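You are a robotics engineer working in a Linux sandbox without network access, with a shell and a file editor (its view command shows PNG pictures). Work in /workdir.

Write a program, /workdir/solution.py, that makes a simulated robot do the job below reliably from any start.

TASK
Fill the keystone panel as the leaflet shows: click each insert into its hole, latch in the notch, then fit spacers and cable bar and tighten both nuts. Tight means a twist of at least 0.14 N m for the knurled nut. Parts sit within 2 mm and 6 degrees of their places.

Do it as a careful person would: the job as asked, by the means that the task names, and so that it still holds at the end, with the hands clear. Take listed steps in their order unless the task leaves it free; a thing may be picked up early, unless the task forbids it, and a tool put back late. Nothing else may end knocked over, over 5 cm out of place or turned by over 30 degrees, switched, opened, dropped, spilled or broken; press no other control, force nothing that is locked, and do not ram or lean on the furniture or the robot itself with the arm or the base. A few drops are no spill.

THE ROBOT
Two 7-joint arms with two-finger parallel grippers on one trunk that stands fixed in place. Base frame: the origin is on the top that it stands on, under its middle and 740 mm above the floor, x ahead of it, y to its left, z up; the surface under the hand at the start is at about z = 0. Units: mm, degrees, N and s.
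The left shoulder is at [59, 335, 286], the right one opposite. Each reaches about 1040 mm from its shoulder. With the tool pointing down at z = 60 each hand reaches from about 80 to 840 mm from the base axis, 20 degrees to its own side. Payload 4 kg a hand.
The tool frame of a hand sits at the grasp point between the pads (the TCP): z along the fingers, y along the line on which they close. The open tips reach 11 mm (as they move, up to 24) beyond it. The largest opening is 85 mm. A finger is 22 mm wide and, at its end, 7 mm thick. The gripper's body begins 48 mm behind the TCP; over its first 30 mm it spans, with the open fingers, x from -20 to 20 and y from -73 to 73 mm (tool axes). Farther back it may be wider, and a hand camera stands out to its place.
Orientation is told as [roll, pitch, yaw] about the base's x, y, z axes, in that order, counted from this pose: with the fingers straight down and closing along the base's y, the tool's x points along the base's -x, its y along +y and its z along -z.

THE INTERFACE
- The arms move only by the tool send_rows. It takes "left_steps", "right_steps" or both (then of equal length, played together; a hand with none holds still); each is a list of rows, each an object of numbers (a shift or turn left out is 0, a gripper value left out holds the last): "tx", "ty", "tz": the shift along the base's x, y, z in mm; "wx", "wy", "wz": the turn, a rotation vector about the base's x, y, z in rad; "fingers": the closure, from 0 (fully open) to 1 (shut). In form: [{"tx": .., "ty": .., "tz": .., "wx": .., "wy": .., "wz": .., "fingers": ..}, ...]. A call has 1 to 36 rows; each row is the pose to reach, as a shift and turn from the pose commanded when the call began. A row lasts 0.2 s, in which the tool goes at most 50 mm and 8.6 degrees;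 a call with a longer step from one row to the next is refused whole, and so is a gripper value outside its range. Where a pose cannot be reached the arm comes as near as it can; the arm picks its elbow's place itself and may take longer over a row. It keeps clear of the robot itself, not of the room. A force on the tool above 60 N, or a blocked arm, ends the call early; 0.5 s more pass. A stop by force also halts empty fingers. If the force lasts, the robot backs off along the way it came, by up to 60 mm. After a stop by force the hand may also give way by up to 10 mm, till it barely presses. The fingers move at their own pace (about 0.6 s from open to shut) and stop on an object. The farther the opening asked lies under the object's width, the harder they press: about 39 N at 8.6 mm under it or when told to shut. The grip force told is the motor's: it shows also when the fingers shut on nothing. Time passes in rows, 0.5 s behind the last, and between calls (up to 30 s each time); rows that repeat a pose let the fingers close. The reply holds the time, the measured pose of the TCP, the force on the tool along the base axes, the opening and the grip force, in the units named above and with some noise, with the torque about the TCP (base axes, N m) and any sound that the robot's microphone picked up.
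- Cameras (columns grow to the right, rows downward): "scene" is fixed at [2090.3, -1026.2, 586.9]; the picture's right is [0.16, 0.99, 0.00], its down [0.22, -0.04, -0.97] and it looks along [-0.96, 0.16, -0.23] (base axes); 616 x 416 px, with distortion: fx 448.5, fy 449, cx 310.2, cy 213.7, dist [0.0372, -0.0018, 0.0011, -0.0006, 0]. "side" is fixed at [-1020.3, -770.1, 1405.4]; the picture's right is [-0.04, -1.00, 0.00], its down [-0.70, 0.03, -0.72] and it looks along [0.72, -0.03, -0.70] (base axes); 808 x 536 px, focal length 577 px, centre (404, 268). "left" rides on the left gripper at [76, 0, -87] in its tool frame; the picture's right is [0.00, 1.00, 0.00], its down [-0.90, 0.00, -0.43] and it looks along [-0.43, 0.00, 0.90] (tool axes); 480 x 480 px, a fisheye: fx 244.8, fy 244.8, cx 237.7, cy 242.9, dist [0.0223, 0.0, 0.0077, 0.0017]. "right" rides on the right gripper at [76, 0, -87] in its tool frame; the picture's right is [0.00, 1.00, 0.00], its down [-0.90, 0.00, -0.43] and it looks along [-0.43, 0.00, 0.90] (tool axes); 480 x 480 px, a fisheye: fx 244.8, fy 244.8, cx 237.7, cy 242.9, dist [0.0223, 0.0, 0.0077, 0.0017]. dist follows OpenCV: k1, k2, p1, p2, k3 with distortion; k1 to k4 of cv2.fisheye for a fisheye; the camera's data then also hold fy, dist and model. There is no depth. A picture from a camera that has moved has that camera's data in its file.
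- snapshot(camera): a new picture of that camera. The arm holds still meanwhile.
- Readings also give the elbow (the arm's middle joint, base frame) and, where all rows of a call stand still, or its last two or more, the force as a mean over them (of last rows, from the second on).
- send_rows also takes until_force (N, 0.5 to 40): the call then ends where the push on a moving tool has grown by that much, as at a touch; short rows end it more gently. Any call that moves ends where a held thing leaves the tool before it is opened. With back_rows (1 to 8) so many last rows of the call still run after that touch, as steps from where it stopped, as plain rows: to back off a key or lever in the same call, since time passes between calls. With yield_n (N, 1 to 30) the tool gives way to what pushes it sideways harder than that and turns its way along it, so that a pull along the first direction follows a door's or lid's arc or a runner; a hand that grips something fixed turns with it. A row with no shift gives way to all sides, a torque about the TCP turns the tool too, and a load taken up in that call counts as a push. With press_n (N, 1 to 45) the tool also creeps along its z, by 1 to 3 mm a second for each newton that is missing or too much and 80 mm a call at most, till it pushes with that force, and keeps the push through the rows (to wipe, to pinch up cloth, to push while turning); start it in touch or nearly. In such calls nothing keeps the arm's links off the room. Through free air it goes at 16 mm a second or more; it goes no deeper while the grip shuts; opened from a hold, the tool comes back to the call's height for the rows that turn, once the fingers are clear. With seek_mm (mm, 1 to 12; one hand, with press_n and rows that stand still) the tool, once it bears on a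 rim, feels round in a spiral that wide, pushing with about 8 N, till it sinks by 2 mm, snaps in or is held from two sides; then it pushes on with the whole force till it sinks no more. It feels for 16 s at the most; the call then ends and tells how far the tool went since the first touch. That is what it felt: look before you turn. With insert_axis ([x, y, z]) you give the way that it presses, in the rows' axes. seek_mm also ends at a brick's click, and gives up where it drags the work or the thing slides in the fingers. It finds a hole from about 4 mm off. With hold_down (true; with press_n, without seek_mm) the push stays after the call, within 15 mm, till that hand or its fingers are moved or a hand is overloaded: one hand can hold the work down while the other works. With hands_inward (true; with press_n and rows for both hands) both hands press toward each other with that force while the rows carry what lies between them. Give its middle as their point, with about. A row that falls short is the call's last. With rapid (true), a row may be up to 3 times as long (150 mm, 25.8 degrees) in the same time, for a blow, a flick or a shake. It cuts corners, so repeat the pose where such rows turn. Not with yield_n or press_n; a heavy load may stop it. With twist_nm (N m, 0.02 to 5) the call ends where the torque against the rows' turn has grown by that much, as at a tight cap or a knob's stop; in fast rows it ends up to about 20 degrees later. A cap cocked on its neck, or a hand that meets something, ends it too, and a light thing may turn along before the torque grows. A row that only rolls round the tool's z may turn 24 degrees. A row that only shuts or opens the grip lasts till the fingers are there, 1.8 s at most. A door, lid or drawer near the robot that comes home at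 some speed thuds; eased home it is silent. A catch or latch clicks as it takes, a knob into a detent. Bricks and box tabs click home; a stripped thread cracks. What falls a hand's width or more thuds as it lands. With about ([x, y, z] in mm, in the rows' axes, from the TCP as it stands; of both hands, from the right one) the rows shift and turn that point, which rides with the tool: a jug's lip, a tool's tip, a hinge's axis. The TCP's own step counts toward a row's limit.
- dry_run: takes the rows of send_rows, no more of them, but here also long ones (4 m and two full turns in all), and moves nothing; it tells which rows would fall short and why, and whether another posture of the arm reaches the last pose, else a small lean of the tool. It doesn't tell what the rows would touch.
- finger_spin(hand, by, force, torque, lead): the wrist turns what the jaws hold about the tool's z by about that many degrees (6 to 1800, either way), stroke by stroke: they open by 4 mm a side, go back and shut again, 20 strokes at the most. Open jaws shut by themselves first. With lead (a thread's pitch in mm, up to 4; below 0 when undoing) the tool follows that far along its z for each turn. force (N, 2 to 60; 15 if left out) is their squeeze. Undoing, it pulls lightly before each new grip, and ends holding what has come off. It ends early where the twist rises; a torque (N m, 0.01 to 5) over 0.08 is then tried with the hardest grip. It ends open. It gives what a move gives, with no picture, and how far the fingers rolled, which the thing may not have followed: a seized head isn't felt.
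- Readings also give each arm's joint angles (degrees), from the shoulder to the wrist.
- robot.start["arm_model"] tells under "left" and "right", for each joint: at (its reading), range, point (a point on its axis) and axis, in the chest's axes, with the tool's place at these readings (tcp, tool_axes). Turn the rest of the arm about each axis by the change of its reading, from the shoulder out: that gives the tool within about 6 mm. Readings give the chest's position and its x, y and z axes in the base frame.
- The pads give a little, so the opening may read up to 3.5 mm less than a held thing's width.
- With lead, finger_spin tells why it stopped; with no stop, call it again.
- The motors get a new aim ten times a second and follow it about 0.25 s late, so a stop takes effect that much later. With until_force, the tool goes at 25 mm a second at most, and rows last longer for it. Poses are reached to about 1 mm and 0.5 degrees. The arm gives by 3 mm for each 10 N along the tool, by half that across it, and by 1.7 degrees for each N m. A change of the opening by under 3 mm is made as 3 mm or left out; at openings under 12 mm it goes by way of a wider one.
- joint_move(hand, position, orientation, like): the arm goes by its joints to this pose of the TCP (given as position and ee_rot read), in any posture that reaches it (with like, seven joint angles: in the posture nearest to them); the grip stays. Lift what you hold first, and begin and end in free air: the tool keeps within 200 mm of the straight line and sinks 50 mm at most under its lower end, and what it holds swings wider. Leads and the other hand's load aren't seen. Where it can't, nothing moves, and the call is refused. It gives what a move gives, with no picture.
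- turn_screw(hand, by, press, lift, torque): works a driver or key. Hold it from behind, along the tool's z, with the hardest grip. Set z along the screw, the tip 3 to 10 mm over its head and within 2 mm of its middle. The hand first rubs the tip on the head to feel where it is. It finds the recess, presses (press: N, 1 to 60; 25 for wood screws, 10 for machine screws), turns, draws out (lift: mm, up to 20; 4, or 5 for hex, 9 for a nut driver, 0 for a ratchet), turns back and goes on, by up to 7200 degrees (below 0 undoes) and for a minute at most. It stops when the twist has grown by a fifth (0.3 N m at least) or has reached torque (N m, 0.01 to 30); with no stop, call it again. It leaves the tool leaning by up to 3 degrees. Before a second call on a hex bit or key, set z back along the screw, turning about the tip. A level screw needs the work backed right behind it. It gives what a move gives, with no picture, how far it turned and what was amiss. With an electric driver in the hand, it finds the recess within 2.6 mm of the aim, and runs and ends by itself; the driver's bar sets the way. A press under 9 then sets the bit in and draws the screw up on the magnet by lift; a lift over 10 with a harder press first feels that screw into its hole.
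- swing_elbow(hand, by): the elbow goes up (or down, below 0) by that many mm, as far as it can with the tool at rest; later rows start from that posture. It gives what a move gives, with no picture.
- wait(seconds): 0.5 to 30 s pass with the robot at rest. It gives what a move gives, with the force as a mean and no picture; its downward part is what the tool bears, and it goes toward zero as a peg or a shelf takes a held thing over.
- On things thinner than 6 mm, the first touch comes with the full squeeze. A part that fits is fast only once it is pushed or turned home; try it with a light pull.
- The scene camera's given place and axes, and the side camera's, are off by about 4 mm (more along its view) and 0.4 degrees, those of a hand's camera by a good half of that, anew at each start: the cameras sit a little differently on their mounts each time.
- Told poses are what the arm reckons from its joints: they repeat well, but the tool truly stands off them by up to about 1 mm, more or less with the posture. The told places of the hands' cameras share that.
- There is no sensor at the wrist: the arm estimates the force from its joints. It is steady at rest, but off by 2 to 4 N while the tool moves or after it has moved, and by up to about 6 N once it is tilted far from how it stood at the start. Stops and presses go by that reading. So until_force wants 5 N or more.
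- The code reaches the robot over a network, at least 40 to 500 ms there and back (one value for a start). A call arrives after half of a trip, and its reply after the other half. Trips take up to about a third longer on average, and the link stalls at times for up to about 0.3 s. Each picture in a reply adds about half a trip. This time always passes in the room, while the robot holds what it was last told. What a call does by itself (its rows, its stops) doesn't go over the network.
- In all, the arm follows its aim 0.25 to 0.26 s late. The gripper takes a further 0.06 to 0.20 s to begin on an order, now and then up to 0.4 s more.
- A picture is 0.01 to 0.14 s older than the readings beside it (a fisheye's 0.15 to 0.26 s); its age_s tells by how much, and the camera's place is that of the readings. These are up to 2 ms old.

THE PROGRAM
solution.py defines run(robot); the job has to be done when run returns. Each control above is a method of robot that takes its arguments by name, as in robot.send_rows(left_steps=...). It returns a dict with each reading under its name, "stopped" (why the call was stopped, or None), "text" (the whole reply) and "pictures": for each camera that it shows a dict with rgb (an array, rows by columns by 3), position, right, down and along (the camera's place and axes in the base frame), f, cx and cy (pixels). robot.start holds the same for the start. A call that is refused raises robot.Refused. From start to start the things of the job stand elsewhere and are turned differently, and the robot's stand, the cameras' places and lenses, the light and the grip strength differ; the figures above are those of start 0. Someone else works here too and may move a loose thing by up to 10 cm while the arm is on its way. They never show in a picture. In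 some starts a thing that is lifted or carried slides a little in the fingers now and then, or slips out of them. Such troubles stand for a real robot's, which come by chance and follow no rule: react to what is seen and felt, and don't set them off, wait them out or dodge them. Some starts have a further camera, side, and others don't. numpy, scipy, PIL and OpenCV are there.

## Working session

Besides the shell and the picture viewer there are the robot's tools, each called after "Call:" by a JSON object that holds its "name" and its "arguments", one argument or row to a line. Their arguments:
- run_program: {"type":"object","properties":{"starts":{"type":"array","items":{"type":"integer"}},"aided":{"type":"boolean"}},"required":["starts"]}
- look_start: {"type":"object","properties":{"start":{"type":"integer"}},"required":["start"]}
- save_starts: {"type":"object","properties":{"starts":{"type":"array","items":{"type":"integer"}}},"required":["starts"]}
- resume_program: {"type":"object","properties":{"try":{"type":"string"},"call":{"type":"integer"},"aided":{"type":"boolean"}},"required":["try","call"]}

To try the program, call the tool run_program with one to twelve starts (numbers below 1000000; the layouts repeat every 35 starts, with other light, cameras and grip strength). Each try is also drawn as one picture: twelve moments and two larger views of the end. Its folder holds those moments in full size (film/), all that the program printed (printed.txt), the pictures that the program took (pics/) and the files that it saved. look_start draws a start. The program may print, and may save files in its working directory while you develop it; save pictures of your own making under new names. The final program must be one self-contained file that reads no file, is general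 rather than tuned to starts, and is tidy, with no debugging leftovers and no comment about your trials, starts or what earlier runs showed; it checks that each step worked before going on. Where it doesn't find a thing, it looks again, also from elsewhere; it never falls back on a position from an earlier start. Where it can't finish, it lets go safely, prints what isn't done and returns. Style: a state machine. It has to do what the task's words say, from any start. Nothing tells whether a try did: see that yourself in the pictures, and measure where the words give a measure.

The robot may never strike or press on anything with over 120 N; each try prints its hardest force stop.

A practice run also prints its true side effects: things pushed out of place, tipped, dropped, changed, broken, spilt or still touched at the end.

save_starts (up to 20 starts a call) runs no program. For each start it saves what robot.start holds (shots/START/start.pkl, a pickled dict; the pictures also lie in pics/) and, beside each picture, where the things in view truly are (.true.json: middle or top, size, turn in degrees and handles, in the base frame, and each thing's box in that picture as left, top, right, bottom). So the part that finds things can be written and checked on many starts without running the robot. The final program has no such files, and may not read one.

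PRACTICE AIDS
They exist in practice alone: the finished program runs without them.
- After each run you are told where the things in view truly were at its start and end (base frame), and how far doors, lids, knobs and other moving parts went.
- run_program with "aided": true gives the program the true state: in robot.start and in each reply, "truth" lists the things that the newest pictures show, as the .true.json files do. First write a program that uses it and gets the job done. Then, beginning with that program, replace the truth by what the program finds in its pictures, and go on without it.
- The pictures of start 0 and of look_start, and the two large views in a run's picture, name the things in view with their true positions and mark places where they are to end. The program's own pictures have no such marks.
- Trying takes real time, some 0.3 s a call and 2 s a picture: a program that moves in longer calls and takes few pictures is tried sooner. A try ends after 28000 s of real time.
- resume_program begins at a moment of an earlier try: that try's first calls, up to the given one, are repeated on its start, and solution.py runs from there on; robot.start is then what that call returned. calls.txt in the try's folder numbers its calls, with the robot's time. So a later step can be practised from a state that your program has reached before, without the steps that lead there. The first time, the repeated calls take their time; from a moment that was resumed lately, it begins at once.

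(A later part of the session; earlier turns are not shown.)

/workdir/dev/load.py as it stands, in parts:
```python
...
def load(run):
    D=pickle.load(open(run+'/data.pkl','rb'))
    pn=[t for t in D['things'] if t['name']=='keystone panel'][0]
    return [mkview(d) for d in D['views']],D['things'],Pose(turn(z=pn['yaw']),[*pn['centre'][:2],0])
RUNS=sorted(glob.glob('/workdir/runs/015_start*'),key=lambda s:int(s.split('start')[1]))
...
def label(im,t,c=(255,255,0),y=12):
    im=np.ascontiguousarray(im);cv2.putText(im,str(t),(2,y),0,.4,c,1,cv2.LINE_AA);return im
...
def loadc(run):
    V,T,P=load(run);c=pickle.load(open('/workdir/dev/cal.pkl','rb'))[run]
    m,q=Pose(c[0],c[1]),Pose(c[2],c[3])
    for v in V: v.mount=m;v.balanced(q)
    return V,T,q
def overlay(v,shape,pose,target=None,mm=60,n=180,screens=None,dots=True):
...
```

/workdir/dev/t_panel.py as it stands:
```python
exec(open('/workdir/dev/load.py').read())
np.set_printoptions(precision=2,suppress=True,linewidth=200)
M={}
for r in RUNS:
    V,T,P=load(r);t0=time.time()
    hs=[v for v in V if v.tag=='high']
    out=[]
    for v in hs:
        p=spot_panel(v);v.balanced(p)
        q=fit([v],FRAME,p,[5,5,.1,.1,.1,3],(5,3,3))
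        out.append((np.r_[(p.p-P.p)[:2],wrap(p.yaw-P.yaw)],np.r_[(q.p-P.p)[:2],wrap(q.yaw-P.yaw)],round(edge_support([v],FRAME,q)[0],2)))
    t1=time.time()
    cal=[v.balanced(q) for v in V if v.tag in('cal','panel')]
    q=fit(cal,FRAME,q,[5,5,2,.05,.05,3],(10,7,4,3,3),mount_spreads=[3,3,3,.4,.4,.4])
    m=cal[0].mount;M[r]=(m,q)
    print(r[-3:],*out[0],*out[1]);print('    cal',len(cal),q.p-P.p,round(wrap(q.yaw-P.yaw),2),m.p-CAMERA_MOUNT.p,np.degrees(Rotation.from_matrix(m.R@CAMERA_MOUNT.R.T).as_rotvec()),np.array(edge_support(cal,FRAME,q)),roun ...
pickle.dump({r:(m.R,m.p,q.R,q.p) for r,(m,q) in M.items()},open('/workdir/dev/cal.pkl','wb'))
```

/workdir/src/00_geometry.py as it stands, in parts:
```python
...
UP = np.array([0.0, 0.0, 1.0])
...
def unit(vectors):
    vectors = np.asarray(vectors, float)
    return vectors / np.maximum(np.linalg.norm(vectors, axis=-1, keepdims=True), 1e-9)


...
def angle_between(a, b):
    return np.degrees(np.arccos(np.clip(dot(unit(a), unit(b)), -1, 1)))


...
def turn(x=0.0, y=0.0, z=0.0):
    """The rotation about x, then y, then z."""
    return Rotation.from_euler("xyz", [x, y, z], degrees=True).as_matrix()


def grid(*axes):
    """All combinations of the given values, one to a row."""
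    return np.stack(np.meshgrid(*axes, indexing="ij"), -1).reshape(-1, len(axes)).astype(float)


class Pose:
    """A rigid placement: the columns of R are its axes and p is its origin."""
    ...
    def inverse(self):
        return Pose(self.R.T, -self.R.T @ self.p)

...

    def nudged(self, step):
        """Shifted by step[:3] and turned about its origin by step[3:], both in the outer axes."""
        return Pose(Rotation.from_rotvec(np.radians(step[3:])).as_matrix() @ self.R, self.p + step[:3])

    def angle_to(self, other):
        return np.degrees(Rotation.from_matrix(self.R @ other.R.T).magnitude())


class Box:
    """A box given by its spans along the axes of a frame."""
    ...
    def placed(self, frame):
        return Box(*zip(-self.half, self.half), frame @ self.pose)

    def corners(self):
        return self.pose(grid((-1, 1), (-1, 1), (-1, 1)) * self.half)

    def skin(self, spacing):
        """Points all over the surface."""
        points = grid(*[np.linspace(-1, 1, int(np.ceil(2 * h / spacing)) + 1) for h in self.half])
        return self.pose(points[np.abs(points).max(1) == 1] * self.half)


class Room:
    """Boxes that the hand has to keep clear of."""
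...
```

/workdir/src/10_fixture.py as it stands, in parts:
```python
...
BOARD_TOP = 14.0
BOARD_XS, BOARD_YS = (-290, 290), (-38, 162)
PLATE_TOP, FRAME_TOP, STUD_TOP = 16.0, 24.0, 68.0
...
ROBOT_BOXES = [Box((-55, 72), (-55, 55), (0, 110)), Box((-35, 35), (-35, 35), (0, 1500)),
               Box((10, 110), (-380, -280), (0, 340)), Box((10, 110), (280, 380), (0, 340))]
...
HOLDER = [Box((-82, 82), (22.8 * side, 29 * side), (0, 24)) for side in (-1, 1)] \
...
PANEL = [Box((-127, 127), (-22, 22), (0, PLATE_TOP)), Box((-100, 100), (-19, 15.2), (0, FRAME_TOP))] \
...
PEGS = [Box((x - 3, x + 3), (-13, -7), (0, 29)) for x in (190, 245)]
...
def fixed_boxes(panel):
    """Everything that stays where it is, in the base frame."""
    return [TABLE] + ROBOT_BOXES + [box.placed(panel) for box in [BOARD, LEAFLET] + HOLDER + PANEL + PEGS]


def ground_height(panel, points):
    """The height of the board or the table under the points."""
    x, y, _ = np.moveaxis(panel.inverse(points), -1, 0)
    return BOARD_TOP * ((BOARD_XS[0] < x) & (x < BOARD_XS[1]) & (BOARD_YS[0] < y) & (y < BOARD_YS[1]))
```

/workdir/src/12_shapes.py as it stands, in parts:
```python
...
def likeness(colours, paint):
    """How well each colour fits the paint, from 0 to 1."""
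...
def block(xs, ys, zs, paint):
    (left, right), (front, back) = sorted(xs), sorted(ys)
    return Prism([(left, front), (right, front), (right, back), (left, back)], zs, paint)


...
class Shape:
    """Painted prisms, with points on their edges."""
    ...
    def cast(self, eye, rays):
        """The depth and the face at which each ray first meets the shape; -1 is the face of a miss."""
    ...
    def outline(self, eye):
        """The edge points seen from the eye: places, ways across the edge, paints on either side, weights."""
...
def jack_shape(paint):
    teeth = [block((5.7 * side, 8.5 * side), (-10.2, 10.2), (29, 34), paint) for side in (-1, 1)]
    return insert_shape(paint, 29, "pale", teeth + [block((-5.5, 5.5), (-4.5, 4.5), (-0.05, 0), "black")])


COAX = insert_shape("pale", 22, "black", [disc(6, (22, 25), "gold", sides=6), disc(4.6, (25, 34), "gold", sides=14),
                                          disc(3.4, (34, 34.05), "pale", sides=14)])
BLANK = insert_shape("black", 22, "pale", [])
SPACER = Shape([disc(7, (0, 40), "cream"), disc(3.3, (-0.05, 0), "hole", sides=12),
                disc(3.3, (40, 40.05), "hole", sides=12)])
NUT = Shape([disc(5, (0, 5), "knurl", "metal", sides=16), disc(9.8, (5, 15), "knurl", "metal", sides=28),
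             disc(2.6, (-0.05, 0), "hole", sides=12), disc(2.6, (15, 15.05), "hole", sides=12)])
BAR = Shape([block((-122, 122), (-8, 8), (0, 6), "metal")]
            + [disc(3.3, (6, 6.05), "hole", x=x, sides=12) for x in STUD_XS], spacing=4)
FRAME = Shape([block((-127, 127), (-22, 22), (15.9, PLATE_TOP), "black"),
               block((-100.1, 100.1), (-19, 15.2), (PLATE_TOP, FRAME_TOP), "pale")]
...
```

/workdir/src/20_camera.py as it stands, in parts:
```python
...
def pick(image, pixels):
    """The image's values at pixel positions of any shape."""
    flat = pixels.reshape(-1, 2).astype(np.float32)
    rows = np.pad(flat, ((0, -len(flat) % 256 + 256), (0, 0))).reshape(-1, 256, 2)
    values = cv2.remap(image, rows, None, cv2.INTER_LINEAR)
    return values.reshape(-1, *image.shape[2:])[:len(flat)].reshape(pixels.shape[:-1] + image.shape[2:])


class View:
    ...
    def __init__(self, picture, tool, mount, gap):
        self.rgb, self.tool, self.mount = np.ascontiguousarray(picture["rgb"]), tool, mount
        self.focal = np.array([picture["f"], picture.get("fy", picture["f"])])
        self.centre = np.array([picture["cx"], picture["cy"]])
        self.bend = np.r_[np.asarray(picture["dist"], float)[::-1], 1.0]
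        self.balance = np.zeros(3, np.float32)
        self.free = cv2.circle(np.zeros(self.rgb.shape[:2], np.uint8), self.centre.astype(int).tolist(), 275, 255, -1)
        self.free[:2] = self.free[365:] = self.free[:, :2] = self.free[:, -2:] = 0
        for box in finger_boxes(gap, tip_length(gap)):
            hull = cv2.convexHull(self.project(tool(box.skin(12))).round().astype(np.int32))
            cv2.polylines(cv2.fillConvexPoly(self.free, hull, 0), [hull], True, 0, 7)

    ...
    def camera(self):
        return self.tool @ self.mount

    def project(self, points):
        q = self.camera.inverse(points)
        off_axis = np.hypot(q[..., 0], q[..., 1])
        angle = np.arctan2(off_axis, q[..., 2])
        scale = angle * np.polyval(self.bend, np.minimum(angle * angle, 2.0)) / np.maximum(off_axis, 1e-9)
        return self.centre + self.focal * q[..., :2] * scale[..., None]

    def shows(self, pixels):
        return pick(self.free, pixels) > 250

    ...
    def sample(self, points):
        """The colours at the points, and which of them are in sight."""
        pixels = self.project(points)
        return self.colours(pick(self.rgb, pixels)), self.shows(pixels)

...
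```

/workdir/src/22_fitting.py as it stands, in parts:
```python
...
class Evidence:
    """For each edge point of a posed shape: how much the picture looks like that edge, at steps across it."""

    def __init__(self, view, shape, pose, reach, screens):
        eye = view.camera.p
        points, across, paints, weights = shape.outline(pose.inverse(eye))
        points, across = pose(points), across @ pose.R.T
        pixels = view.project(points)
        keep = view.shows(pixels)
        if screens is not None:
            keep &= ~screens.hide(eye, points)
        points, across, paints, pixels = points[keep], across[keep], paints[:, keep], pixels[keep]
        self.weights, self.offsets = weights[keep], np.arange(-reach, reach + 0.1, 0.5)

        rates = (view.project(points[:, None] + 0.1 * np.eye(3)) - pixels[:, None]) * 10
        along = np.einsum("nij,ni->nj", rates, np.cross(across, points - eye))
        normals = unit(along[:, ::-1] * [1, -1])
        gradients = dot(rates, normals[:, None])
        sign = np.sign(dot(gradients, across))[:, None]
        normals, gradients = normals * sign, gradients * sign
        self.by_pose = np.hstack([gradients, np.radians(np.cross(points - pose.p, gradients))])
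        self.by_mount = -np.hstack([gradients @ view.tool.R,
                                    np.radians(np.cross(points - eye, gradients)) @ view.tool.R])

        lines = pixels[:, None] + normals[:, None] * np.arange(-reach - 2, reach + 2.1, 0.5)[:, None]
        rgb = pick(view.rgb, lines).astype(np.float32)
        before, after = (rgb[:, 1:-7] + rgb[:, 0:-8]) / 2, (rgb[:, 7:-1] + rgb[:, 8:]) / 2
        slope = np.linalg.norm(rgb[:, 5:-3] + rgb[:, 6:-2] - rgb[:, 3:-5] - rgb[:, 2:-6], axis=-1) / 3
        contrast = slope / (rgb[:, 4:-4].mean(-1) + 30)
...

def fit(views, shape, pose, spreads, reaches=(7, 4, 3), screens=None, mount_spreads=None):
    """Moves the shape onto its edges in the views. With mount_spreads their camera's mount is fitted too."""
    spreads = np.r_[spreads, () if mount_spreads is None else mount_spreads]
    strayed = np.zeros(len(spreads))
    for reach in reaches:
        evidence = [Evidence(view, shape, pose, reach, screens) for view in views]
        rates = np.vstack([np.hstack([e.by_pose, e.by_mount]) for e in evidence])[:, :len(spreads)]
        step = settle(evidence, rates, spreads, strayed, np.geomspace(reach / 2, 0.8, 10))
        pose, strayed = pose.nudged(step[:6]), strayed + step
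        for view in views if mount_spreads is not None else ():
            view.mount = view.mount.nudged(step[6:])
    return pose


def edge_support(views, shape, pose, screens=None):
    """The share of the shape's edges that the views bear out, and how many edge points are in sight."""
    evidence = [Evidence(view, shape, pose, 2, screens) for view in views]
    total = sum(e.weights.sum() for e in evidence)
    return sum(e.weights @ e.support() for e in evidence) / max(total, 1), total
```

View /workdir/pics/m.png

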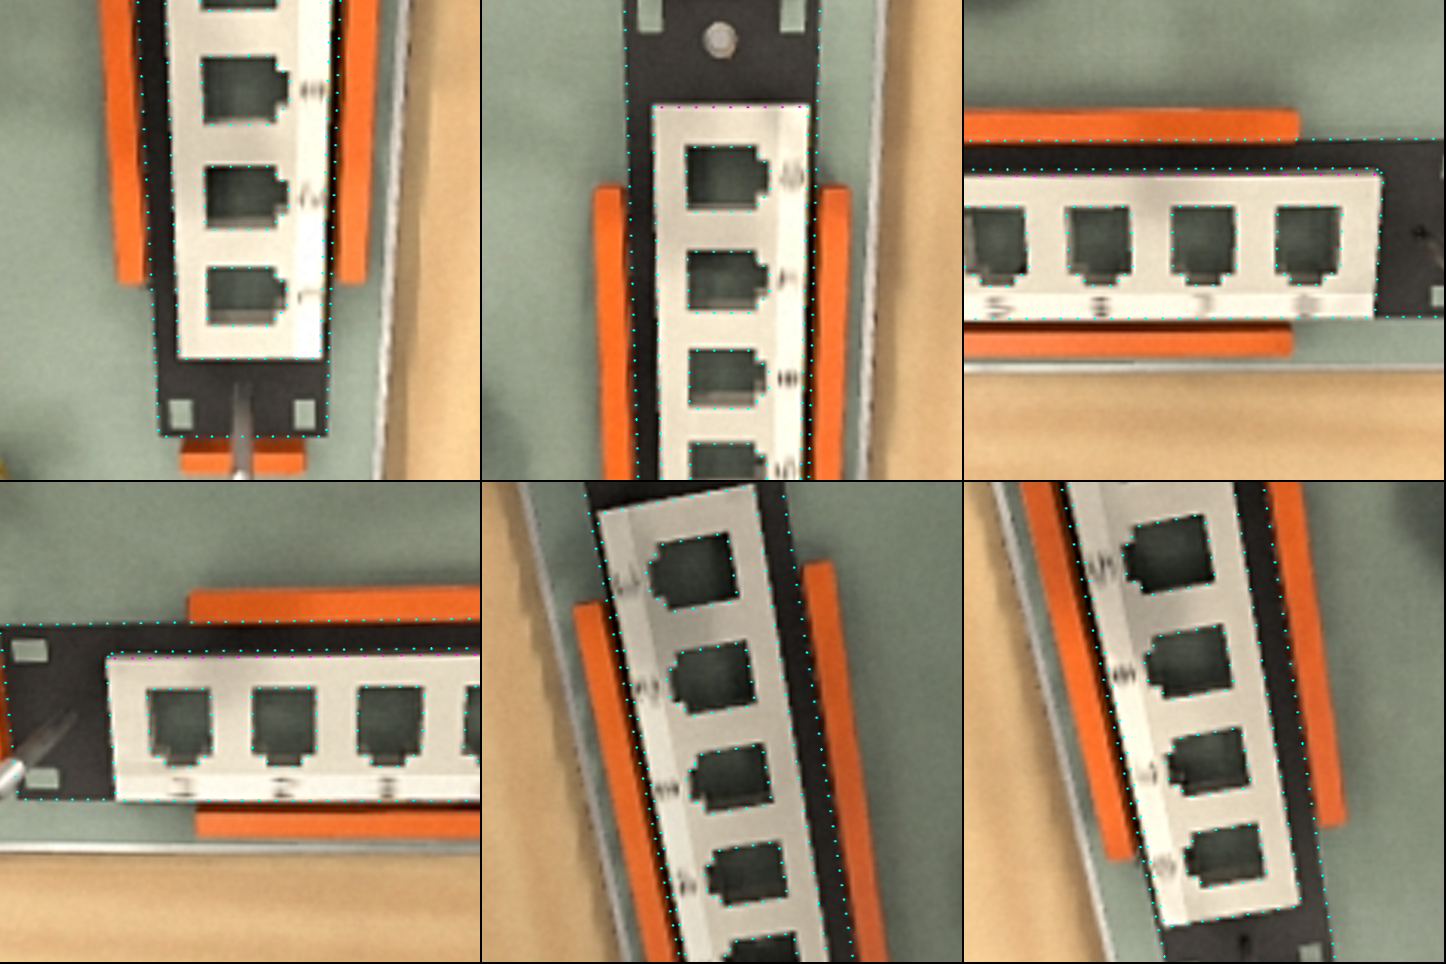

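```bash
cd /workdir; python3 - <<'EOF'
s=open('/workdir/src/12_shapes.py').read()
a=s.index("FRAME = Shape(")
s=s[:a]+'''FRAME = Shape([block((-127, 127), (-22, 22), (PLATE_TOP - 0.1, PLATE_TOP), "black"),
               block((-100.1, 100.1), (-19, 15.2), (FRAME_TOP - 0.1, FRAME_TOP), "pale")]
              + [block((115.5 * a, 124 * a), (13 * b, 19 * b), (PLATE_TOP, PLATE_TOP + 0.02), "board")
                 for a in (-1, 1) for b in (-1, 1)]
              + [block((x - w, x + w), ys, (FRAME_TOP, FRAME_TOP + 0.02), "hole")
                 for x in HOLE_XS for w, ys in ((7.35, (-8.07, 8.07)), (4, (-10.8, -8.07)))], spacing=4)


@dataclass(frozen=True)
class Kind:
    """A sort of loose part. Its z runs from the end that goes down, and its body is centred on z."""
    name: str
    shape: Shape
    paint: str
    size: tuple
    is_round: bool = False

    @property
    def middle(self):
        return np.array([0, 0, self.size[2] / 2])


INSERTS = [Kind(f"{paint} jack", jack_shape(paint), paint, (17, 20.4, 34))
           for paint in ("blue", "green", "yellow", "orange", "red", "purple")]
INSERTS.insert(3, Kind("coax coupler", COAX, "pale", (17, 20.4, 34)))
INSERTS.append(Kind("blanking insert", BLANK, "black", (17, 20.4, 22)))
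SPACER_KIND = Kind("spacer", SPACER, "cream", (14, 14, 40), True)
NUT_KIND = Kind("nut", NUT, "metal", (20, 20, 15), True)
BAR_KIND = Kind("cable bar", BAR, "metal", (244, 16, 6))
'''
open('/workdir/src/12_shapes.py','w').write(s)
s=open('/workdir/src/00_geometry.py').read()
s=s.replace('''    def skin(self''','''    def pieces(self, size):
        """The corners of pieces that are no larger than the size."""
        counts = np.ceil(2 * self.half / size).astype(int)
        cells = grid(*map(range, counts))[:, None] + grid((0, 1), (0, 1), (0, 1))
        return self.pose((2 * cells / counts - 1) * self.half)

    def skin(self''')
open('/workdir/src/00_geometry.py','w').write(s)
s=open('/workdir/src/10_fixture.py').read()
s+='''

def scenery(panel):
    """What may be taken for a part in a picture, as pieces with their paints; None stands for any paint."""
    rim = [Box((x - 0.3, x + 0.3), BOARD_YS, (11, BOARD_TOP)) for x in BOARD_XS] \\
        + [Box(BOARD_XS, (y - 0.3, y + 0.3), (11, BOARD_TOP)) for y in BOARD_YS]
    gap = [Box((x - 0.3, x + 0.3), BOARD_YS, (0, 11)) for x in BOARD_XS] \\
        + [Box(BOARD_XS, (y - 0.3, y + 0.3), (0, 11)) for y in BOARD_YS]
    sheet = Box((-265, 235), (0, 1), (0, 300), Pose(turn(x=-27), (0, 172, 0)))
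    groups = [(HOLDER, ("orange",)), (PANEL + PEGS, ("black", "pale", "metal")), (rim, ("pale", "metal")),
              (gap, ("black",)), ([sheet], None)]
    return [(np.vstack([box.placed(panel).pieces(45) for box in boxes]), paints) for boxes, paints in groups] \\
        + [(np.vstack([box.pieces(80) for box in ROBOT_BOXES]), ("black", "pale", "metal"))]
'''
open('/workdir/src/10_fixture.py','w').write(s)
s=open('/workdir/src/20_camera.py').read()
s+='''
    def mask(self, pieces):
        """Where the pieces show in the picture."""
        mask = np.zeros_like(self.free)
        ahead = (self.camera.inverse(pieces)[..., 2] > 0).all(1)
        for corners in self.project(pieces[ahead]).round().astype(np.int32):
            cv2.fillConvexPoly(mask, cv2.convexHull(corners), 255)
        return cv2.dilate(mask, np.ones((5, 5), np.uint8))

    def gains(self, points, paints):
        """For each paint: the logarithm of the odds that it shows at the points rather than the background."""
        pixels = self.project(points)
        colours, seen = self.colours(pick(self.rgb, pixels)), self.shows(pixels)
        background = np.maximum(np.maximum(likeness(colours, "board"), likeness(colours, "wood")), 0.08)
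        covered = np.zeros(seen.shape, bool)
        for mask, own_paints in self.scenery:
            inside = pick(mask, pixels) > 127
            covered |= inside
            for paint in own_paints or [None]:
                background[inside] = np.maximum(background[inside], likeness(colours[inside], paint) if paint else 1)
        gains = {paint: np.clip(np.log((likeness(colours, paint) + 0.02) / background), -1.5, 1.5) for paint in paints}
        return {paint: np.where(covered, np.maximum(gain, -0.3), gain) * seen for paint, gain in gains.items()}, seen
'''
s=s.replace('''        self.balance = np.zeros(3, np.float32)
''','''        self.balance, self.scenery = np.zeros(3, np.float32), []
''')
s=s.replace('''        return self

    def mask''','''        self.scenery = [(self.mask(pieces), paints) for pieces, paints in scenery(panel)]
        return self

    def mask''')
open('/workdir/src/20_camera.py','w').write(s)
EOF
cat > src/26_parts.py <<'EOF'


# ---------------------------------------------------------------- telling how a part lies

class Patch:
    """A square of a view round a point, seen straight on, with the gains of a shape's paints."""

    def __init__(self, view, shape, point, size, step):
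        self.shape, self.eye, self.point, self.step = shape, view.camera.p, point, step
        sight = unit(point - self.eye)
        right = unit(np.cross(view.camera.R[:, 1], sight))
        self.axes = np.array([np.cross(sight, right), right])
        steps = np.arange(-(size // (2 * step)), size // (2 * step) + 1) * step
        points = point + grid(steps, steps).reshape(len(steps), -1, 2) @ self.axes
        self.rays = unit(points - self.eye)
        self.gains, _ = view.gains(points, set(shape.paints[:-1]))

    def paints(self, pose, border=0):
        rays = self.rays[border:len(self.rays) - border, border:len(self.rays) - border]
        faces = self.shape.cast(pose.inverse(self.eye), rays.reshape(-1, 3) @ pose.R)[1]
        return self.shape.paints[faces].reshape(rays.shape[:2])

    def gain(self, pose):
        """The summed gain of the posed shape, and the area that it covers."""
        paints = self.paints(pose)
        return (sum(gain[paints == paint].sum() for paint, gain in self.gains.items()) * self.step ** 2,
                np.sum(paints != "") * self.step ** 2)

    def shifted_gains(self, pose, shifts, border):
        """The summed gain of the posed shape for each of the shifts."""
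        paints = self.paints(pose, border)
        total = sum(cv2.matchTemplate(gain.astype(np.float32), np.float32(paints == paint), cv2.TM_CCORR)
                    for paint, gain in self.gains.items())
        return pick(total, np.clip(border + shifts @ self.axes[::-1].T / self.step, 0, 2 * border)) * self.step ** 2


def attitudes(kind, leaning):
    """The ways that a part can rest on level ground, or lean on something."""
    if kind.is_round:
        tilts = (25, 65, 115, 150) if leaning else (0, 46, 90, 180) if kind is NUT_KIND else (0, 90)
        return [turn(y=tilt, z=yaw) for tilt in tilts for yaw in (range(0, 360, 20) if tilt % 180 else [0])]
    if leaning:
        lies = [(tilt, roll) for tilt in (25, 58, 122, 155) for roll in (0, 90, 180, 270)] \
            + [(90, roll) for roll in range(30, 360, 30) if roll % 90]
    else:
        lies = [(0, 0), (180, 0), (90, 0), (90, 90), (90, 180), (90, 270)]
    return [turn(y=tilt, z=yaw) @ turn(z=roll) for tilt, roll in lies for yaw in range(0, 360, 20)]


def drop(kind, attitude):
    """How high a part's middle is above its lowest point."""
    return -((kind.shape.points - kind.middle) @ attitude[2]).min()


def about_middle(kind, attitude, middle):
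    return Pose(attitude, middle - attitude @ kind.middle)


@dataclass
class Sighting:
    pose: Pose
    score: float
    edges: float
    fill: float
    lead: float = np.inf


def first_guesses(views, kind, spot, panel, leaning, count):
    """The poses near the spot in which the part's colours best match the views."""
    step, border = 1.6, 9
    size = np.linalg.norm(kind.size) + 2 * border * step
    patches = [Patch(view, kind.shape, spot, size, step) for view in views]
    places = spot + grid(np.arange(-12, 12.1, 1.5), np.arange(-12, 12.1, 1.5), [0])
    levels = sorted(set(ground_height(panel, spot + grid((-16, 0, 16), (-16, 0, 16), [0]))))
    if leaning:
        levels = np.unique(np.r_[levels, levels[0] + 4])
    guesses = []
    for attitude in attitudes(kind, leaning):
        middles = np.vstack([places * [1, 1, 0] + UP * (level + drop(kind, attitude)) for level in levels])
        pose = about_middle(kind, attitude, spot)
        gains = sum(patch.shifted_gains(pose, middles - spot, border) for patch in patches)
        guesses.append((gains.max(), about_middle(kind, attitude, middles[gains.argmax()])))
    chosen = []
    for _, pose in sorted(guesses, key=lambda guess: -guess[0]):
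        if len(chosen) < count and all(difference(kind, pose, other) > 28 for other in chosen):
            chosen.append(pose)
    return chosen


def difference(kind, a, b):
    """The angle between two poses of a part, apart from what its symmetry hides."""
    if not kind.is_round:
        return a.angle_to(b)
    angle = angle_between(a.R[:, 2], b.R[:, 2])
    return min(angle, 180 - angle) if kind is SPACER_KIND else angle


def judge(views, kind, pose, patches, screens):
    gain, area = np.sum([patch.gain(pose) for patch in patches], axis=0)
    edges, _ = edge_support(views, kind.shape, pose, screens)
    return Sighting(pose, gain / len(views) + 600 * edges, edges, gain / max(area, 1))


def fit_part(views, kind, pose, spreads, reaches=(7, 4, 3), screens=None):
    return fit(views, kind.shape, pose, spreads, reaches, screens, pivot=kind.middle)


RESTING, FREE = (4, 4, 0.6, 1.5, 1.5, 15), (4, 4, 4, 15, 15, 15)


def identify(views, kind, spot, panel, screens=None, count=6):
    """How a part near the spot lies, and by what score that leads the next best reading of the views."""
    sightings = []
    for leaning in (False, True):
        poses = first_guesses(views, kind, spot, panel, leaning, count)
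        if not leaning:
            patches = [Patch(view, kind.shape, poses[0](kind.middle), np.linalg.norm(kind.size) + 12, 0.8)
                       for view in views]
        for pose in poses:
            pose = fit_part(views, kind, pose, FREE if leaning else RESTING, screens=screens)
            sightings.append(judge(views, kind, pose, patches, screens))
        best = max(sightings, key=lambda sighting: sighting.score)
        freed = fit_part(views, kind, best.pose, FREE, screens=screens)
        sightings.append(judge(views, kind, freed, patches, screens))
        if freed.angle_to(best.pose) < 7 and best.edges > 0.5 and best.fill > 0.3:
            break
    best = max(sightings, key=lambda sighting: sighting.score)
    rivals = [other.score for other in sightings if difference(kind, best.pose, other.pose) > 25]
    return replace(best, lead=best.score - max(rivals, default=0))
EOF
python3 - <<'EOF'
s=open('/workdir/src/22_fitting.py').read()
s=s.replace("def __init__(self, view, shape, pose, reach, screens):","def __init__(self, view, shape, pose, reach, screens, pivot=(0, 0, 0)):")
s=s.replace("np.cross(points - pose.p, gradients)","np.cross(points - pose(pivot), gradients)")
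s=s.replace("screens=None, mount_spreads=None):","screens=None, pivot=(0, 0, 0), mount_spreads=None):")
s=s.replace("evidence = [Evidence(view, shape, pose, reach, screens) for view in views]\n        rates","evidence = [Evidence(view, shape, pose, reach, screens, pivot) for view in views]\n        rates")
s=s.replace("pose.nudged(step[:6]), strayed","pose.nudged(step[:6], pivot), strayed")
open('/workdir/src/22_fitting.py','w').write(s)
s=open('/workdir/src/00_geometry.py').read()
s=s.replace('''    def nudged(self, step):
        """Shifted by step[:3] and turned about its origin by step[3:], both in the outer axes."""
        return Pose(Rotation.from_rotvec(np.radians(step[3:])).as_matrix() @ self.R, self.p + step[:3])''','''    def nudged(self, step, pivot=(0, 0, 0)):
        """Shifted by step[:3] and turned about a point of its own by step[3:], both in the outer axes."""
        R = Rotation.from_rotvec(np.radians(step[3:])).as_matrix() @ self.R
        return Pose(R, self(pivot) + step[:3] - R @ pivot)''')
open('/workdir/src/00_geometry.py','w').write(s)
EOF
sed -i 's/\[5,5,2,.05,.05,3\],(10,7,4,3,3)/[5,5,.1,.02,.02,3],(10,7,4,3,3,3)/; s/    for v in hs:/    for v in hs[1:]:/; s/\*out\[0\],\*out\[1\]);print(.    cal.,/*out[0],/; s/in(.cal.,.panel.)\]/in("cal","panel") or (v.tag=="part" and np.abs(P.inverse(v.info["centre_true"])[:2]\/[170,100]).max()<1)]/' dev/t_panel.py
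OMP_NUM_THREADS=1 python3 dev/t_panel.py | cut -d']' -f3- 
cat > dev/t_parts.py <<'EOF'
exec(open('/workdir/dev/load.py').read())
import itertools
def groups(V):
    for c,g in itertools.groupby([v for v in V if v.tag=='part'],key=lambda v:tuple(v.info['centre_true'])): yield np.array(c),list(g)
def kind_of(g,c):
    n=g[0].info['name']
    if n=='panel jack':
        pts=c+grid((-3,0,3),(-3,0,3),(0,4));cols=np.vstack([v.sample(pts)[0] for v in g])
        return max([k for k in INSERTS if 'jack' in k.name],key=lambda k:likeness(cols,k.paint).mean())
    return {'coax coupler':INSERTS[3],'blanking insert':INSERTS[7],'knurled nut':NUT_KIND,'bar spacer':SPACER_KIND}[n]
if __name__=='__main__':
  out={};rng=np.random.default_rng(0);nv=int(sys.argv[1]);only=sys.argv[2] if len(sys.argv)>2 else ''
  for r in RUNS:
    V,T,P=loadc(r);scr=Room(fixed_boxes(P)[1:])
    for i,(c,g) in enumerate(groups(V)):
        k=kind_of(g,c);t=[t for t in T if tuple(t['centre'])==tuple(c)][0];t0=time.time()
        if only not in k.name: continue
        s=identify(g[:nv],k,c+rng.uniform(-4,4,3),P,scr)
        tilt=angle_between(s.pose.R[:,2],UP);e=s.pose(k.middle)-c
        out[r,i]=(k.name,s.pose.R,s.pose.p,s.score,s.edges,s.fill,s.lead,e,tilt,t['tilt'],time.time()-t0,len(g[:nv]))
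  pickle.dump(out,open('/workdir/dev/parts.pkl','wb'))
  for n in sorted({o[0] for o in out.values()}):
    O=[o for o in out.values() if o[0]==n];A=np.array([o[3:7]+(o[10],) for o in O])
    print(n,len(O),'score,edges,fill,lead,time med',np.median(A,0),'min',A.min(0),'|e| med',np.median(np.abs([o[7] for o in O]),0))
  for (r,i),o in out.items():
    dt=abs(o[8]-o[9]);dt=min(dt,abs(180-o[8]-o[9])) if o[0]=='spacer' else dt
    if np.abs(o[7]).max()>2.8 or dt>6 or o[6]<12: print(r[-3:],i,o[0],np.array(o[3:7]),o[7],round(o[8]),o[9],'views',o[11])
EOF
OMP_NUM_THREADS=1 python3 dev/t_parts.py 4
```

```text
 0.61 15 [-0.73  0.93  0.03] 0.16 [-1.16  0.1   0.29] [-0.14 -0.2  -0.3 ] [   0.66 4693.  ] 1.69 0.36
 0.53 20 [ 0.41  0.23 -0.12] -0.03 [ 1.27  0.77 -3.52] [-0.24 -0.22 -0.02] [   0.61 6730.  ] 1.6 0.5
 0.51 32 [-0.87 -0.76 -0.13] 0.08 [ 1.45  0.77 -0.81] [ 0.05 -0.16  0.01] [   0.55 9392.  ] 1.57 0.75
 0.57 20 [-0.65 -0.85 -0.09] -0.04 [-1.41  0.56 -1.49] [ 0.24  0.   -0.17] [   0.6 5894. ] 1.56 0.47
 0.64 21 [ 0.65 -0.19 -0.2 ] -0.06 [-2.24 -0.87  2.77] [-0.08 -0.15  0.03] [   0.63 5255.  ] 1.53 0.45
 0.56 36 [-0.7  -0.36 -0.16] 0.08 [ 2.37  0.24 -4.97] [ 0.04 -0.11 -0.08] [    0.61 10605.  ] 1.6 0.87
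 0.57 24 [-0.23 -0.41 -0.1 ] -0.1 [0.2  0.84 1.63] [-0.18  0.17  0.04] [   0.62 6668.  ] 1.57 0.56
 0.56 20 [-0.65 -0.03 -0.14] 0.03 [ 0.51 -0.42 -3.43] [-0.19 -0.18 -0.07] [   0.62 6055.  ] 1.57 0.47
 0.63 20 [-0.36  0.6  -0.16] 0.06 [-1.51  1.83  0.18] [ 0.13 -0.21 -0.2 ] [   0.58 5423.  ] 1.54 0.46
 0.57 24 [ 0.46  0.28 -0.41] 0.02 [ 2.22 -1.53 -4.74] [ 0.12 -0.02  0.1 ] [   0.6 6711. ] 1.58 0.56
 0.68 16 [ 0.69  0.22 -0.11] 0.03 [ 0.79  1.79 -0.7 ] [-0.03 -0.27 -0.2 ] [   0.65 4198.  ] 1.59 0.37
 0.64 20 [ 0.22 -0.76  0.2 ] -0.04 [ 0.86 -2.99 -0.37] [-0.28  0.13 -0.06] [   0.63 5884.  ] 1.58 0.48
blanking insert 12 score,edges,fill,lead,time med [880.73   0.47   1.11  96.2    1.51] min [-593.52    0.     -1.5    54.25    0.36] |e| med [0.7  0.41 0.5 ]
blue jack 12 score,edges,fill,lead,time med [1378.04    0.42    1.32  124.57    2.5 ] min [1315.38    0.38    1.27   90.9     0.68] |e| med [0.42 0.6  0.32]
coax coupler 12 score,edges,fill,lead,time med [919.65   0.53   1.23 143.53   0.76] min [873.48   0.49   1.16 126.34   0.53] |e| med [0.6  0.52 0.69]
green jack 12 score,edges,fill,lead,time med [1389.72    0.46    1.31  125.26    2.37] min [1226.95    0.37    1.17   40.72    0.32] |e| med [0.34 0.44 0.2 ]
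nut 24 score,edges,fill,lead,time med [579.57   0.45   0.99 118.04   0.78] min [412.5    0.19   0.79   0.78   0.17] |e| med [0.65 0.71 0.48]
orange jack 12 score,edges,fill,lead,time med [1421.72    0.44    1.39  130.77    2.57] min [1155.9     0.38    1.18   98.18    1.22] |e| med [0.44 0.29 0.24]
purple jack 12 score,edges,fill,lead,time med [1400.      0.48    1.35  129.08    2.5 ] min [1205.89    0.4     1.21  101.53    0.66] |e| med [0.45 0.53 0.44]
red jack 12 score,edges,fill,lead,time med [1466.88    0.49    1.38  141.12    2.39] min [1260.97    0.45    1.32  114.03    0.32] |e| med [0.48 0.59 0.46]
spacer 24 score,edges,fill,lead,time med [815.43   0.61   1.15 738.4    0.23] min [601.76   0.43   0.84 497.98   0.19] |e| med [0.63 0.51 0.37]
yellow jack 12 score,edges,fill,lead,time med [1070.13    0.47    1.32   98.86    2.55] min [1035.45    0.42    1.25   68.52    2.26] |e| med [0.47 0.61 0.36]
t74 9 nut [424.66   0.22   0.93  10.6 ] [-1.84  2.04  3.17] 100 0 views 4
t74 11 nut [668.4    0.53   0.97 200.53] [-0.95  1.09 -0.25] 7 0 views 2
t76 9 nut [529.45   0.34   1.08  22.64] [1.23 0.46 1.4 ] 89 46 views 4
t77 0 blanking insert [456.83   0.75   0.02 234.72] [-3.75  1.34  7.67] 119 180 views 1
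t77 9 nut [727.42   0.54   1.1  196.32] [-1.24  0.29 -0.21] 7 0 views 4
t77 10 nut [426.76   0.2    1.01   3.76] [-2.19 -1.27  1.66] 91 0 views 4
t80 10 nut [470.57   0.24   1.21   0.78] [ 1.46 -1.07 -4.16] 103 180 views 4
t84 6 nut [730.94   0.52   1.14 160.6 ] [-0.53 -0.67  0.47] 8 0 views 4
t86 11 nut [483.69   0.25   1.16  11.14] [ 0.05 -0.87  1.8 ] 91 0 views 4
t90 11 nut [582.28   0.44   0.91 110.42] [-1.68 -1.51 -0.22] 11 0 views 4
t92 11 nut [576.86   0.35   1.3   35.21] [-0.67 -0.01  1.42] 95 46 views 4
t94 9 nut [697.99   0.48   1.11 202.16] [-1.88  1.21 -0.07] 8 0 views 4
t95 7 nut [412.5    0.19   0.99  12.42] [ 1.76 -1.14  1.84] 99 0 views 4
100 2 blanking insert [-593.52    0.     -1.5    66.58] [-11.29   1.72   1.35] 177 90 views 2
104 8 nut [474.92   0.3    0.96   4.42] [-0.31  0.98  0.21] 91 51 views 4
104 11 nut [720.23   0.57   1.05 115.7 ] [-0.18 -2.36  0.49] 9 0 views 4
```

```bash
cd /workdir; cat > dev/show.py <<'EOF'
__name__='x'
exec(open('/workdir/dev/t_parts.py').read())
out=pickle.load(open('/workdir/dev/parts.pkl','rb'));ims=[]
for a in sys.argv[1:]:
    r,i=a.split(':');r=[x for x in RUNS if x.endswith('t'+r)][0];V,T,P=loadc(r);c,g=list(groups(V))[int(i)];k=kind_of(g,c);o=out[r,int(i)]
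    row=[label(overlay(v,k.shape,Pose(o[1],o[2]),c,44,180),a) for v in g];ims+=row+[row[0]*0]*(4-len(row))
sheet(ims,8)
EOF
python3 dev/show.py 74:9 76:9 77:10 80:10 86:11 92:11 95:7 104:8 104:11 77:0
```

```text
(no output)
```

View /workdir/pics/m.png

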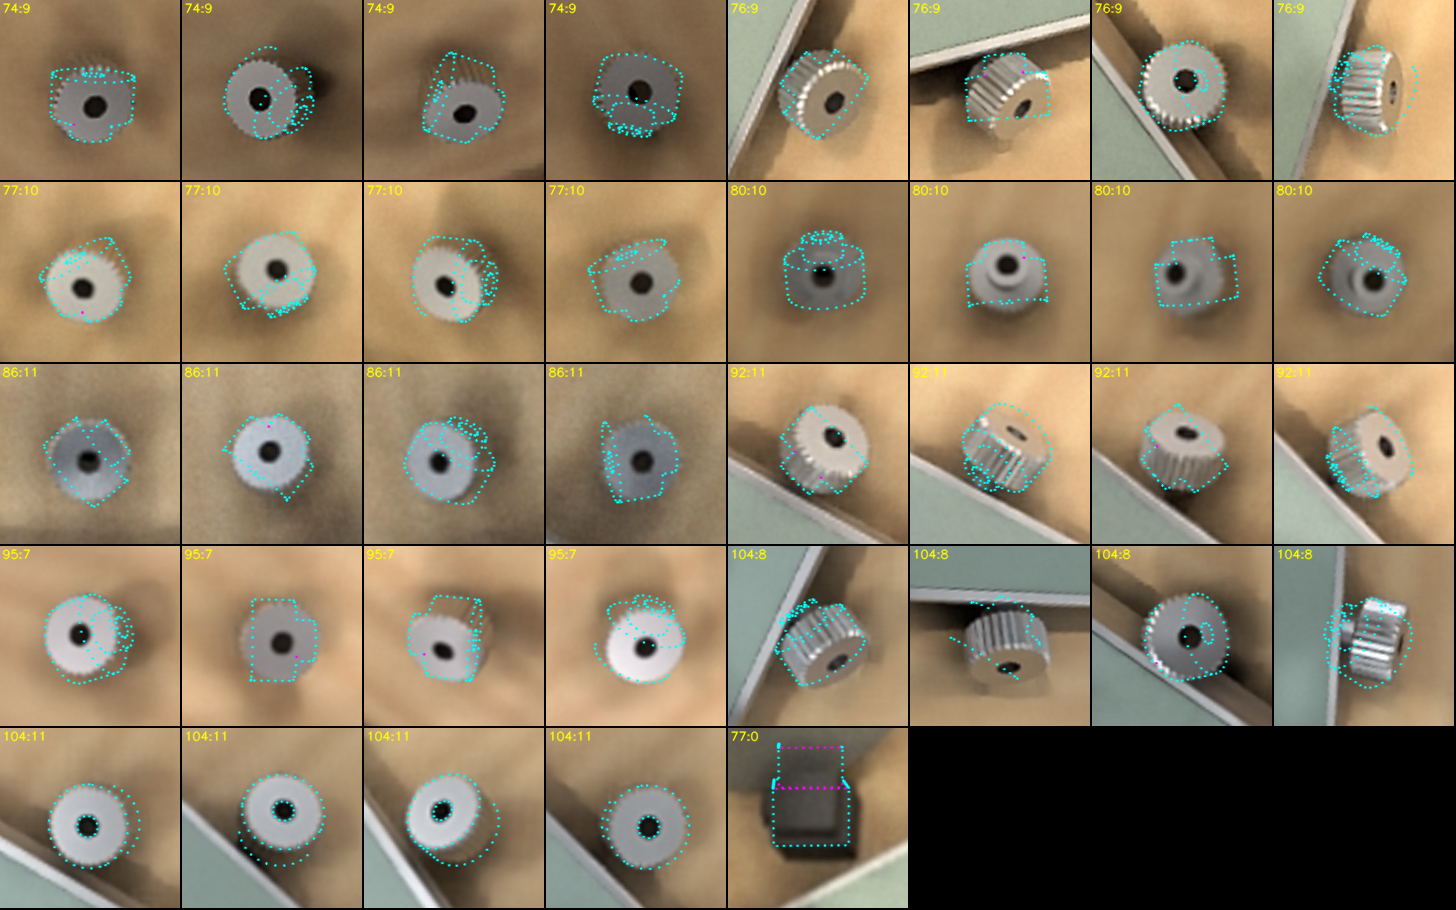

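```bash
cd /workdir; cat > dev/stats.py <<'EOF'
__name__='x'
exec(open('/workdir/dev/t_parts.py').read())
out=pickle.load(open('/workdir/dev/parts.pkl','rb'));C={};E={}
for r in RUNS:
    V,T,P=loadc(r)
    for i,(c,g) in enumerate(groups(V)):
        k=kind_of(g,c);o=out[r,i];pose=Pose(o[1],o[2])
        if k is NUT_KIND:
            if o[9]!=0: continue
            pose=fit_part(g,k,about_middle(k,np.eye(3),c*[1,1,0]+UP*(7.5+ground_height(P,c))),(4,4,1,.1,.1,.1))
            if edge_support(g,k.shape,pose)[0]<.3: continue
        elif o[4]<.35 or o[5]<.8: continue
        for v in g:
            pa=Patch(v,k.shape,pose(k.middle),56,.6);L=pa.paints(pose);cols=v.sample(pa.eye+pa.rays*100)[0]
            for p in set(k.shape.paints[:-1]):
                m=cv2.erode((L==p).astype(np.uint8),np.ones((3,3)))>0
                C.setdefault((p,k.name if p in('pale','black','hole') and 'jack' not in k.name else ''),[]).append(cols[m][::3])
            # edge residuals in part frame
            ev=Evidence(v,k.shape,pose,3,None);pts,ac,pa_,w=k.shape.outline(pose.inverse(v.camera.p));keep=v.shows(v.project(pose(pts)));pts,ac=pts[keep],ac[keep]
            s=ev.offsets[ev.profiles.argmax(1)];q=ev.profiles.max(1)>.4;gr=ev.by_pose[:,:3]@pose.R
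            E.setdefault('jack' if 'jack' in k.name else k.name,[]).append(np.c_[pts,gr,s,w[keep]][q])
for p,c in sorted(C.items()):
    c=np.vstack(c);print(p,len(c),'L',np.percentile(c[:,0],[2,50,98]),'a',np.percentile(c[:,1],[2,16,50,84,98]),'b',np.percentile(c[:,2],[2,16,50,84,98]),'like',np.percentile(likeness(c,p[0]),[5,20,50]))
for n,e in E.items():
    e=np.vstack(e);pts,gr,s=e[:,:3],e[:,3:6],e[:,6];print(n)
    if n in('nut','spacer'):
        rr=np.hypot(pts[:,0],pts[:,1]).round(1);g=dot(gr[:,:2],unit(pts[:,:2]))
        for R_ in np.unique(rr):
            m=(rr==R_)&(abs(g)>1)
            if m.sum()>30: print('  r',R_,m.sum(),round(np.median(s[m]/g[m]),2))
        continue
    key=np.c_[np.abs(pts[:,0]),pts[:,1:]].round(2);gr=gr*np.c_[np.sign(pts[:,0]),np.ones((len(s),2))]
    for ax in range(3):
        u,cn=np.unique(key[:,ax],return_counts=True);t=''
        for val in u:
            m=(key[:,ax]==val)&(abs(gr[:,ax])>.85*np.linalg.norm(gr,axis=1))
            if m.sum()>25: t+=f' {val}:{np.median(s[m]/gr[m,ax]):+.2f}({m.sum()})'
        print('  ','xyz'[ax],t)
EOF
python3 dev/stats.py
```

```text
(np.str_('black'), '') 907 L [-1.73 -1.14 -0.76] a [-0.11  0.04  0.15  0.37  0.61] b [-0.47 -0.15  0.01  0.15  0.49] like [0.   0.   0.21]
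(np.str_('black'), 'blanking insert') 16910 L [-1.6  -0.83 -0.56] a [0.04 0.08 0.1  0.13 0.25] b [-0.14  0.01  0.06  0.08  0.1 ] like [0.17 0.69 0.92]
(np.str_('black'), 'coax coupler') 569 L [-1.65 -1.25 -0.73] a [0.01 0.06 0.1  0.14 0.18] b [-0.07 -0.03  0.01  0.04  0.06] like [0.5  0.68 0.84]
(np.str_('blue'), '') 31187 L [-1.03 -0.27 -0.07] a [-0.44 -0.37 -0.33 -0.22  0.01] b [0.32 0.59 0.65 0.68 0.73] like [0.4  0.66 0.76]
(np.str_('cream'), '') 25489 L [-0.33  0.25  0.62] a [0.07 0.09 0.11 0.17 0.22] b [-0.11 -0.05  0.    0.03  0.05] like [0.11 0.47 0.76]
(np.str_('gold'), '') 2842 L [-1.02 -0.46  0.12] a [0.23 0.31 0.36 0.41 0.5 ] b [-1.15 -0.86 -0.68 -0.47 -0.25] like [0.72 0.92 0.97]
(np.str_('green'), '') 27562 L [-1.14 -0.32 -0.04] a [-0.7  -0.63 -0.57 -0.45 -0.14] b [-0.85 -0.74 -0.66 -0.58 -0.33] like [0.46 0.93 0.98]
(np.str_('hole'), 'nut') 665 L [-2.14 -1.52 -0.85] a [-0.04  0.04  0.15  0.21  0.27] b [-0.19 -0.08 -0.01  0.06  0.13] like [0.49 0.7  0.85]
(np.str_('hole'), 'spacer') 2000 L [-1.45 -0.75  0.02] a [0.08 0.1  0.12 0.15 0.19] b [-0.09 -0.03  0.    0.02  0.06] like [0.55 0.87 0.94]
(np.str_('knurl'), '') 2482 L [-0.78 -0.32 -0.09] a [-0.02 -0.01  0.24  0.27  0.29] b [-0.23 -0.2  -0.15  0.01  0.03] like [0.35 0.43 0.58]
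(np.str_('metal'), '') 14650 L [-0.21  0.22  0.43] a [0.07 0.08 0.09 0.1  0.14] b [0.   0.04 0.06 0.07 0.08] like [0.41 0.76 0.89]
(np.str_('orange'), '') 28289 L [-1.05 -0.17  0.09] a [0.55 0.71 0.8  0.86 0.97] b [-0.95 -0.76 -0.63 -0.49 -0.25] like [0.53 0.77 0.91]
(np.str_('pale'), '') 3530 L [-0.51  0.08  0.52] a [0.06 0.09 0.11 0.17 0.23] b [-0.1  -0.04  0.01  0.03  0.07] like [0.12 0.53 0.83]
(np.str_('pale'), 'blanking insert') 402 L [-0.47  0.05  0.38] a [0.06 0.09 0.11 0.17 0.21] b [-0.1  -0.03  0.01  0.03  0.04] like [0.14 0.58 0.87]
(np.str_('pale'), 'coax coupler') 10691 L [-0.58  0.2   0.54] a [0.07 0.09 0.1  0.12 0.15] b [-0.06 -0.01  0.01  0.03  0.04] like [0.45 0.8  0.92]
(np.str_('purple'), '') 29877 L [-0.89 -0.2   0.06] a [0.33 0.55 0.61 0.67 0.72] b [0.36 0.69 0.78 0.83 0.89] like [0.7  0.96 0.98]
(np.str_('red'), '') 28991 L [-1.28 -0.41 -0.14] a [0.61 1.07 1.19 1.27 1.4 ] b [-0.14 -0.03  0.01  0.03  0.06] like [0.78 0.98 1.  ]
(np.str_('yellow'), '') 22384 L [-0.93 -0.31  0.13] a [0.2  0.27 0.3  0.32 0.38] b [-1.96 -1.43 -1.19 -0.94 -0.59] like [0.38 0.93 0.99]
jack
   x  4.0:-0.24(227) 5.7:-1.12(1157) 7.2:-0.29(466) 8.5:-0.30(2324)
   y  -12.3:+0.00(1615) -10.2:+0.54(5807) -8.0:+0.00(1971) -4.5:+0.91(111) 4.5:-0.33(143) 8.0:+0.00(1999) 10.2:-0.50(6131)
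   z  -0.05:+0.00(318) 0.0:+0.25(3131) 9.0:-0.62(2420) 20.0:+0.66(281) 29.0:+0.69(438) 34.0:-0.26(4620)
blanking insert
   x 
   y  -12.3:+0.00(318) -10.2:+0.30(576) -8.0:+0.00(319) 8.0:+0.00(290) 10.2:-0.32(474)
   z  0.0:+0.48(594) 9.0:-0.49(451) 22.0:+0.00(575)
coax coupler
   x  3.0:-0.50(85) 3.23:-0.26(152) 4.0:-0.28(236) 4.14:+0.24(54) 4.37:+0.24(199) 4.6:+0.21(125) 6.0:-0.49(92) 7.2:-0.29(273) 8.5:-0.25(1411)
   y  -12.3:+0.00(322) -10.2:+0.48(574) -8.0:+0.29(113) -5.2:+0.00(149) -4.48:+0.00(114) -4.04:-0.12(54) -3.31:+0.24(31) -2.99:+0.26(44) 2.99:-0.45(49) 3.31:-0.40(34) 4.04:+0.00(68) 4.48:+0.00(126) 5.2:-0.23(248) 8.0:-0.27(132) 10.2:-0.25(571)
   z 
spacer
  r 3.2 1121 -0.26
  r 6.9 2152 0.0
  r 7.0 1118 0.0
nut
  r 2.5 888 0.0
  r 9.7 2416 -0.59
  r 9.8 187 -0.73
```

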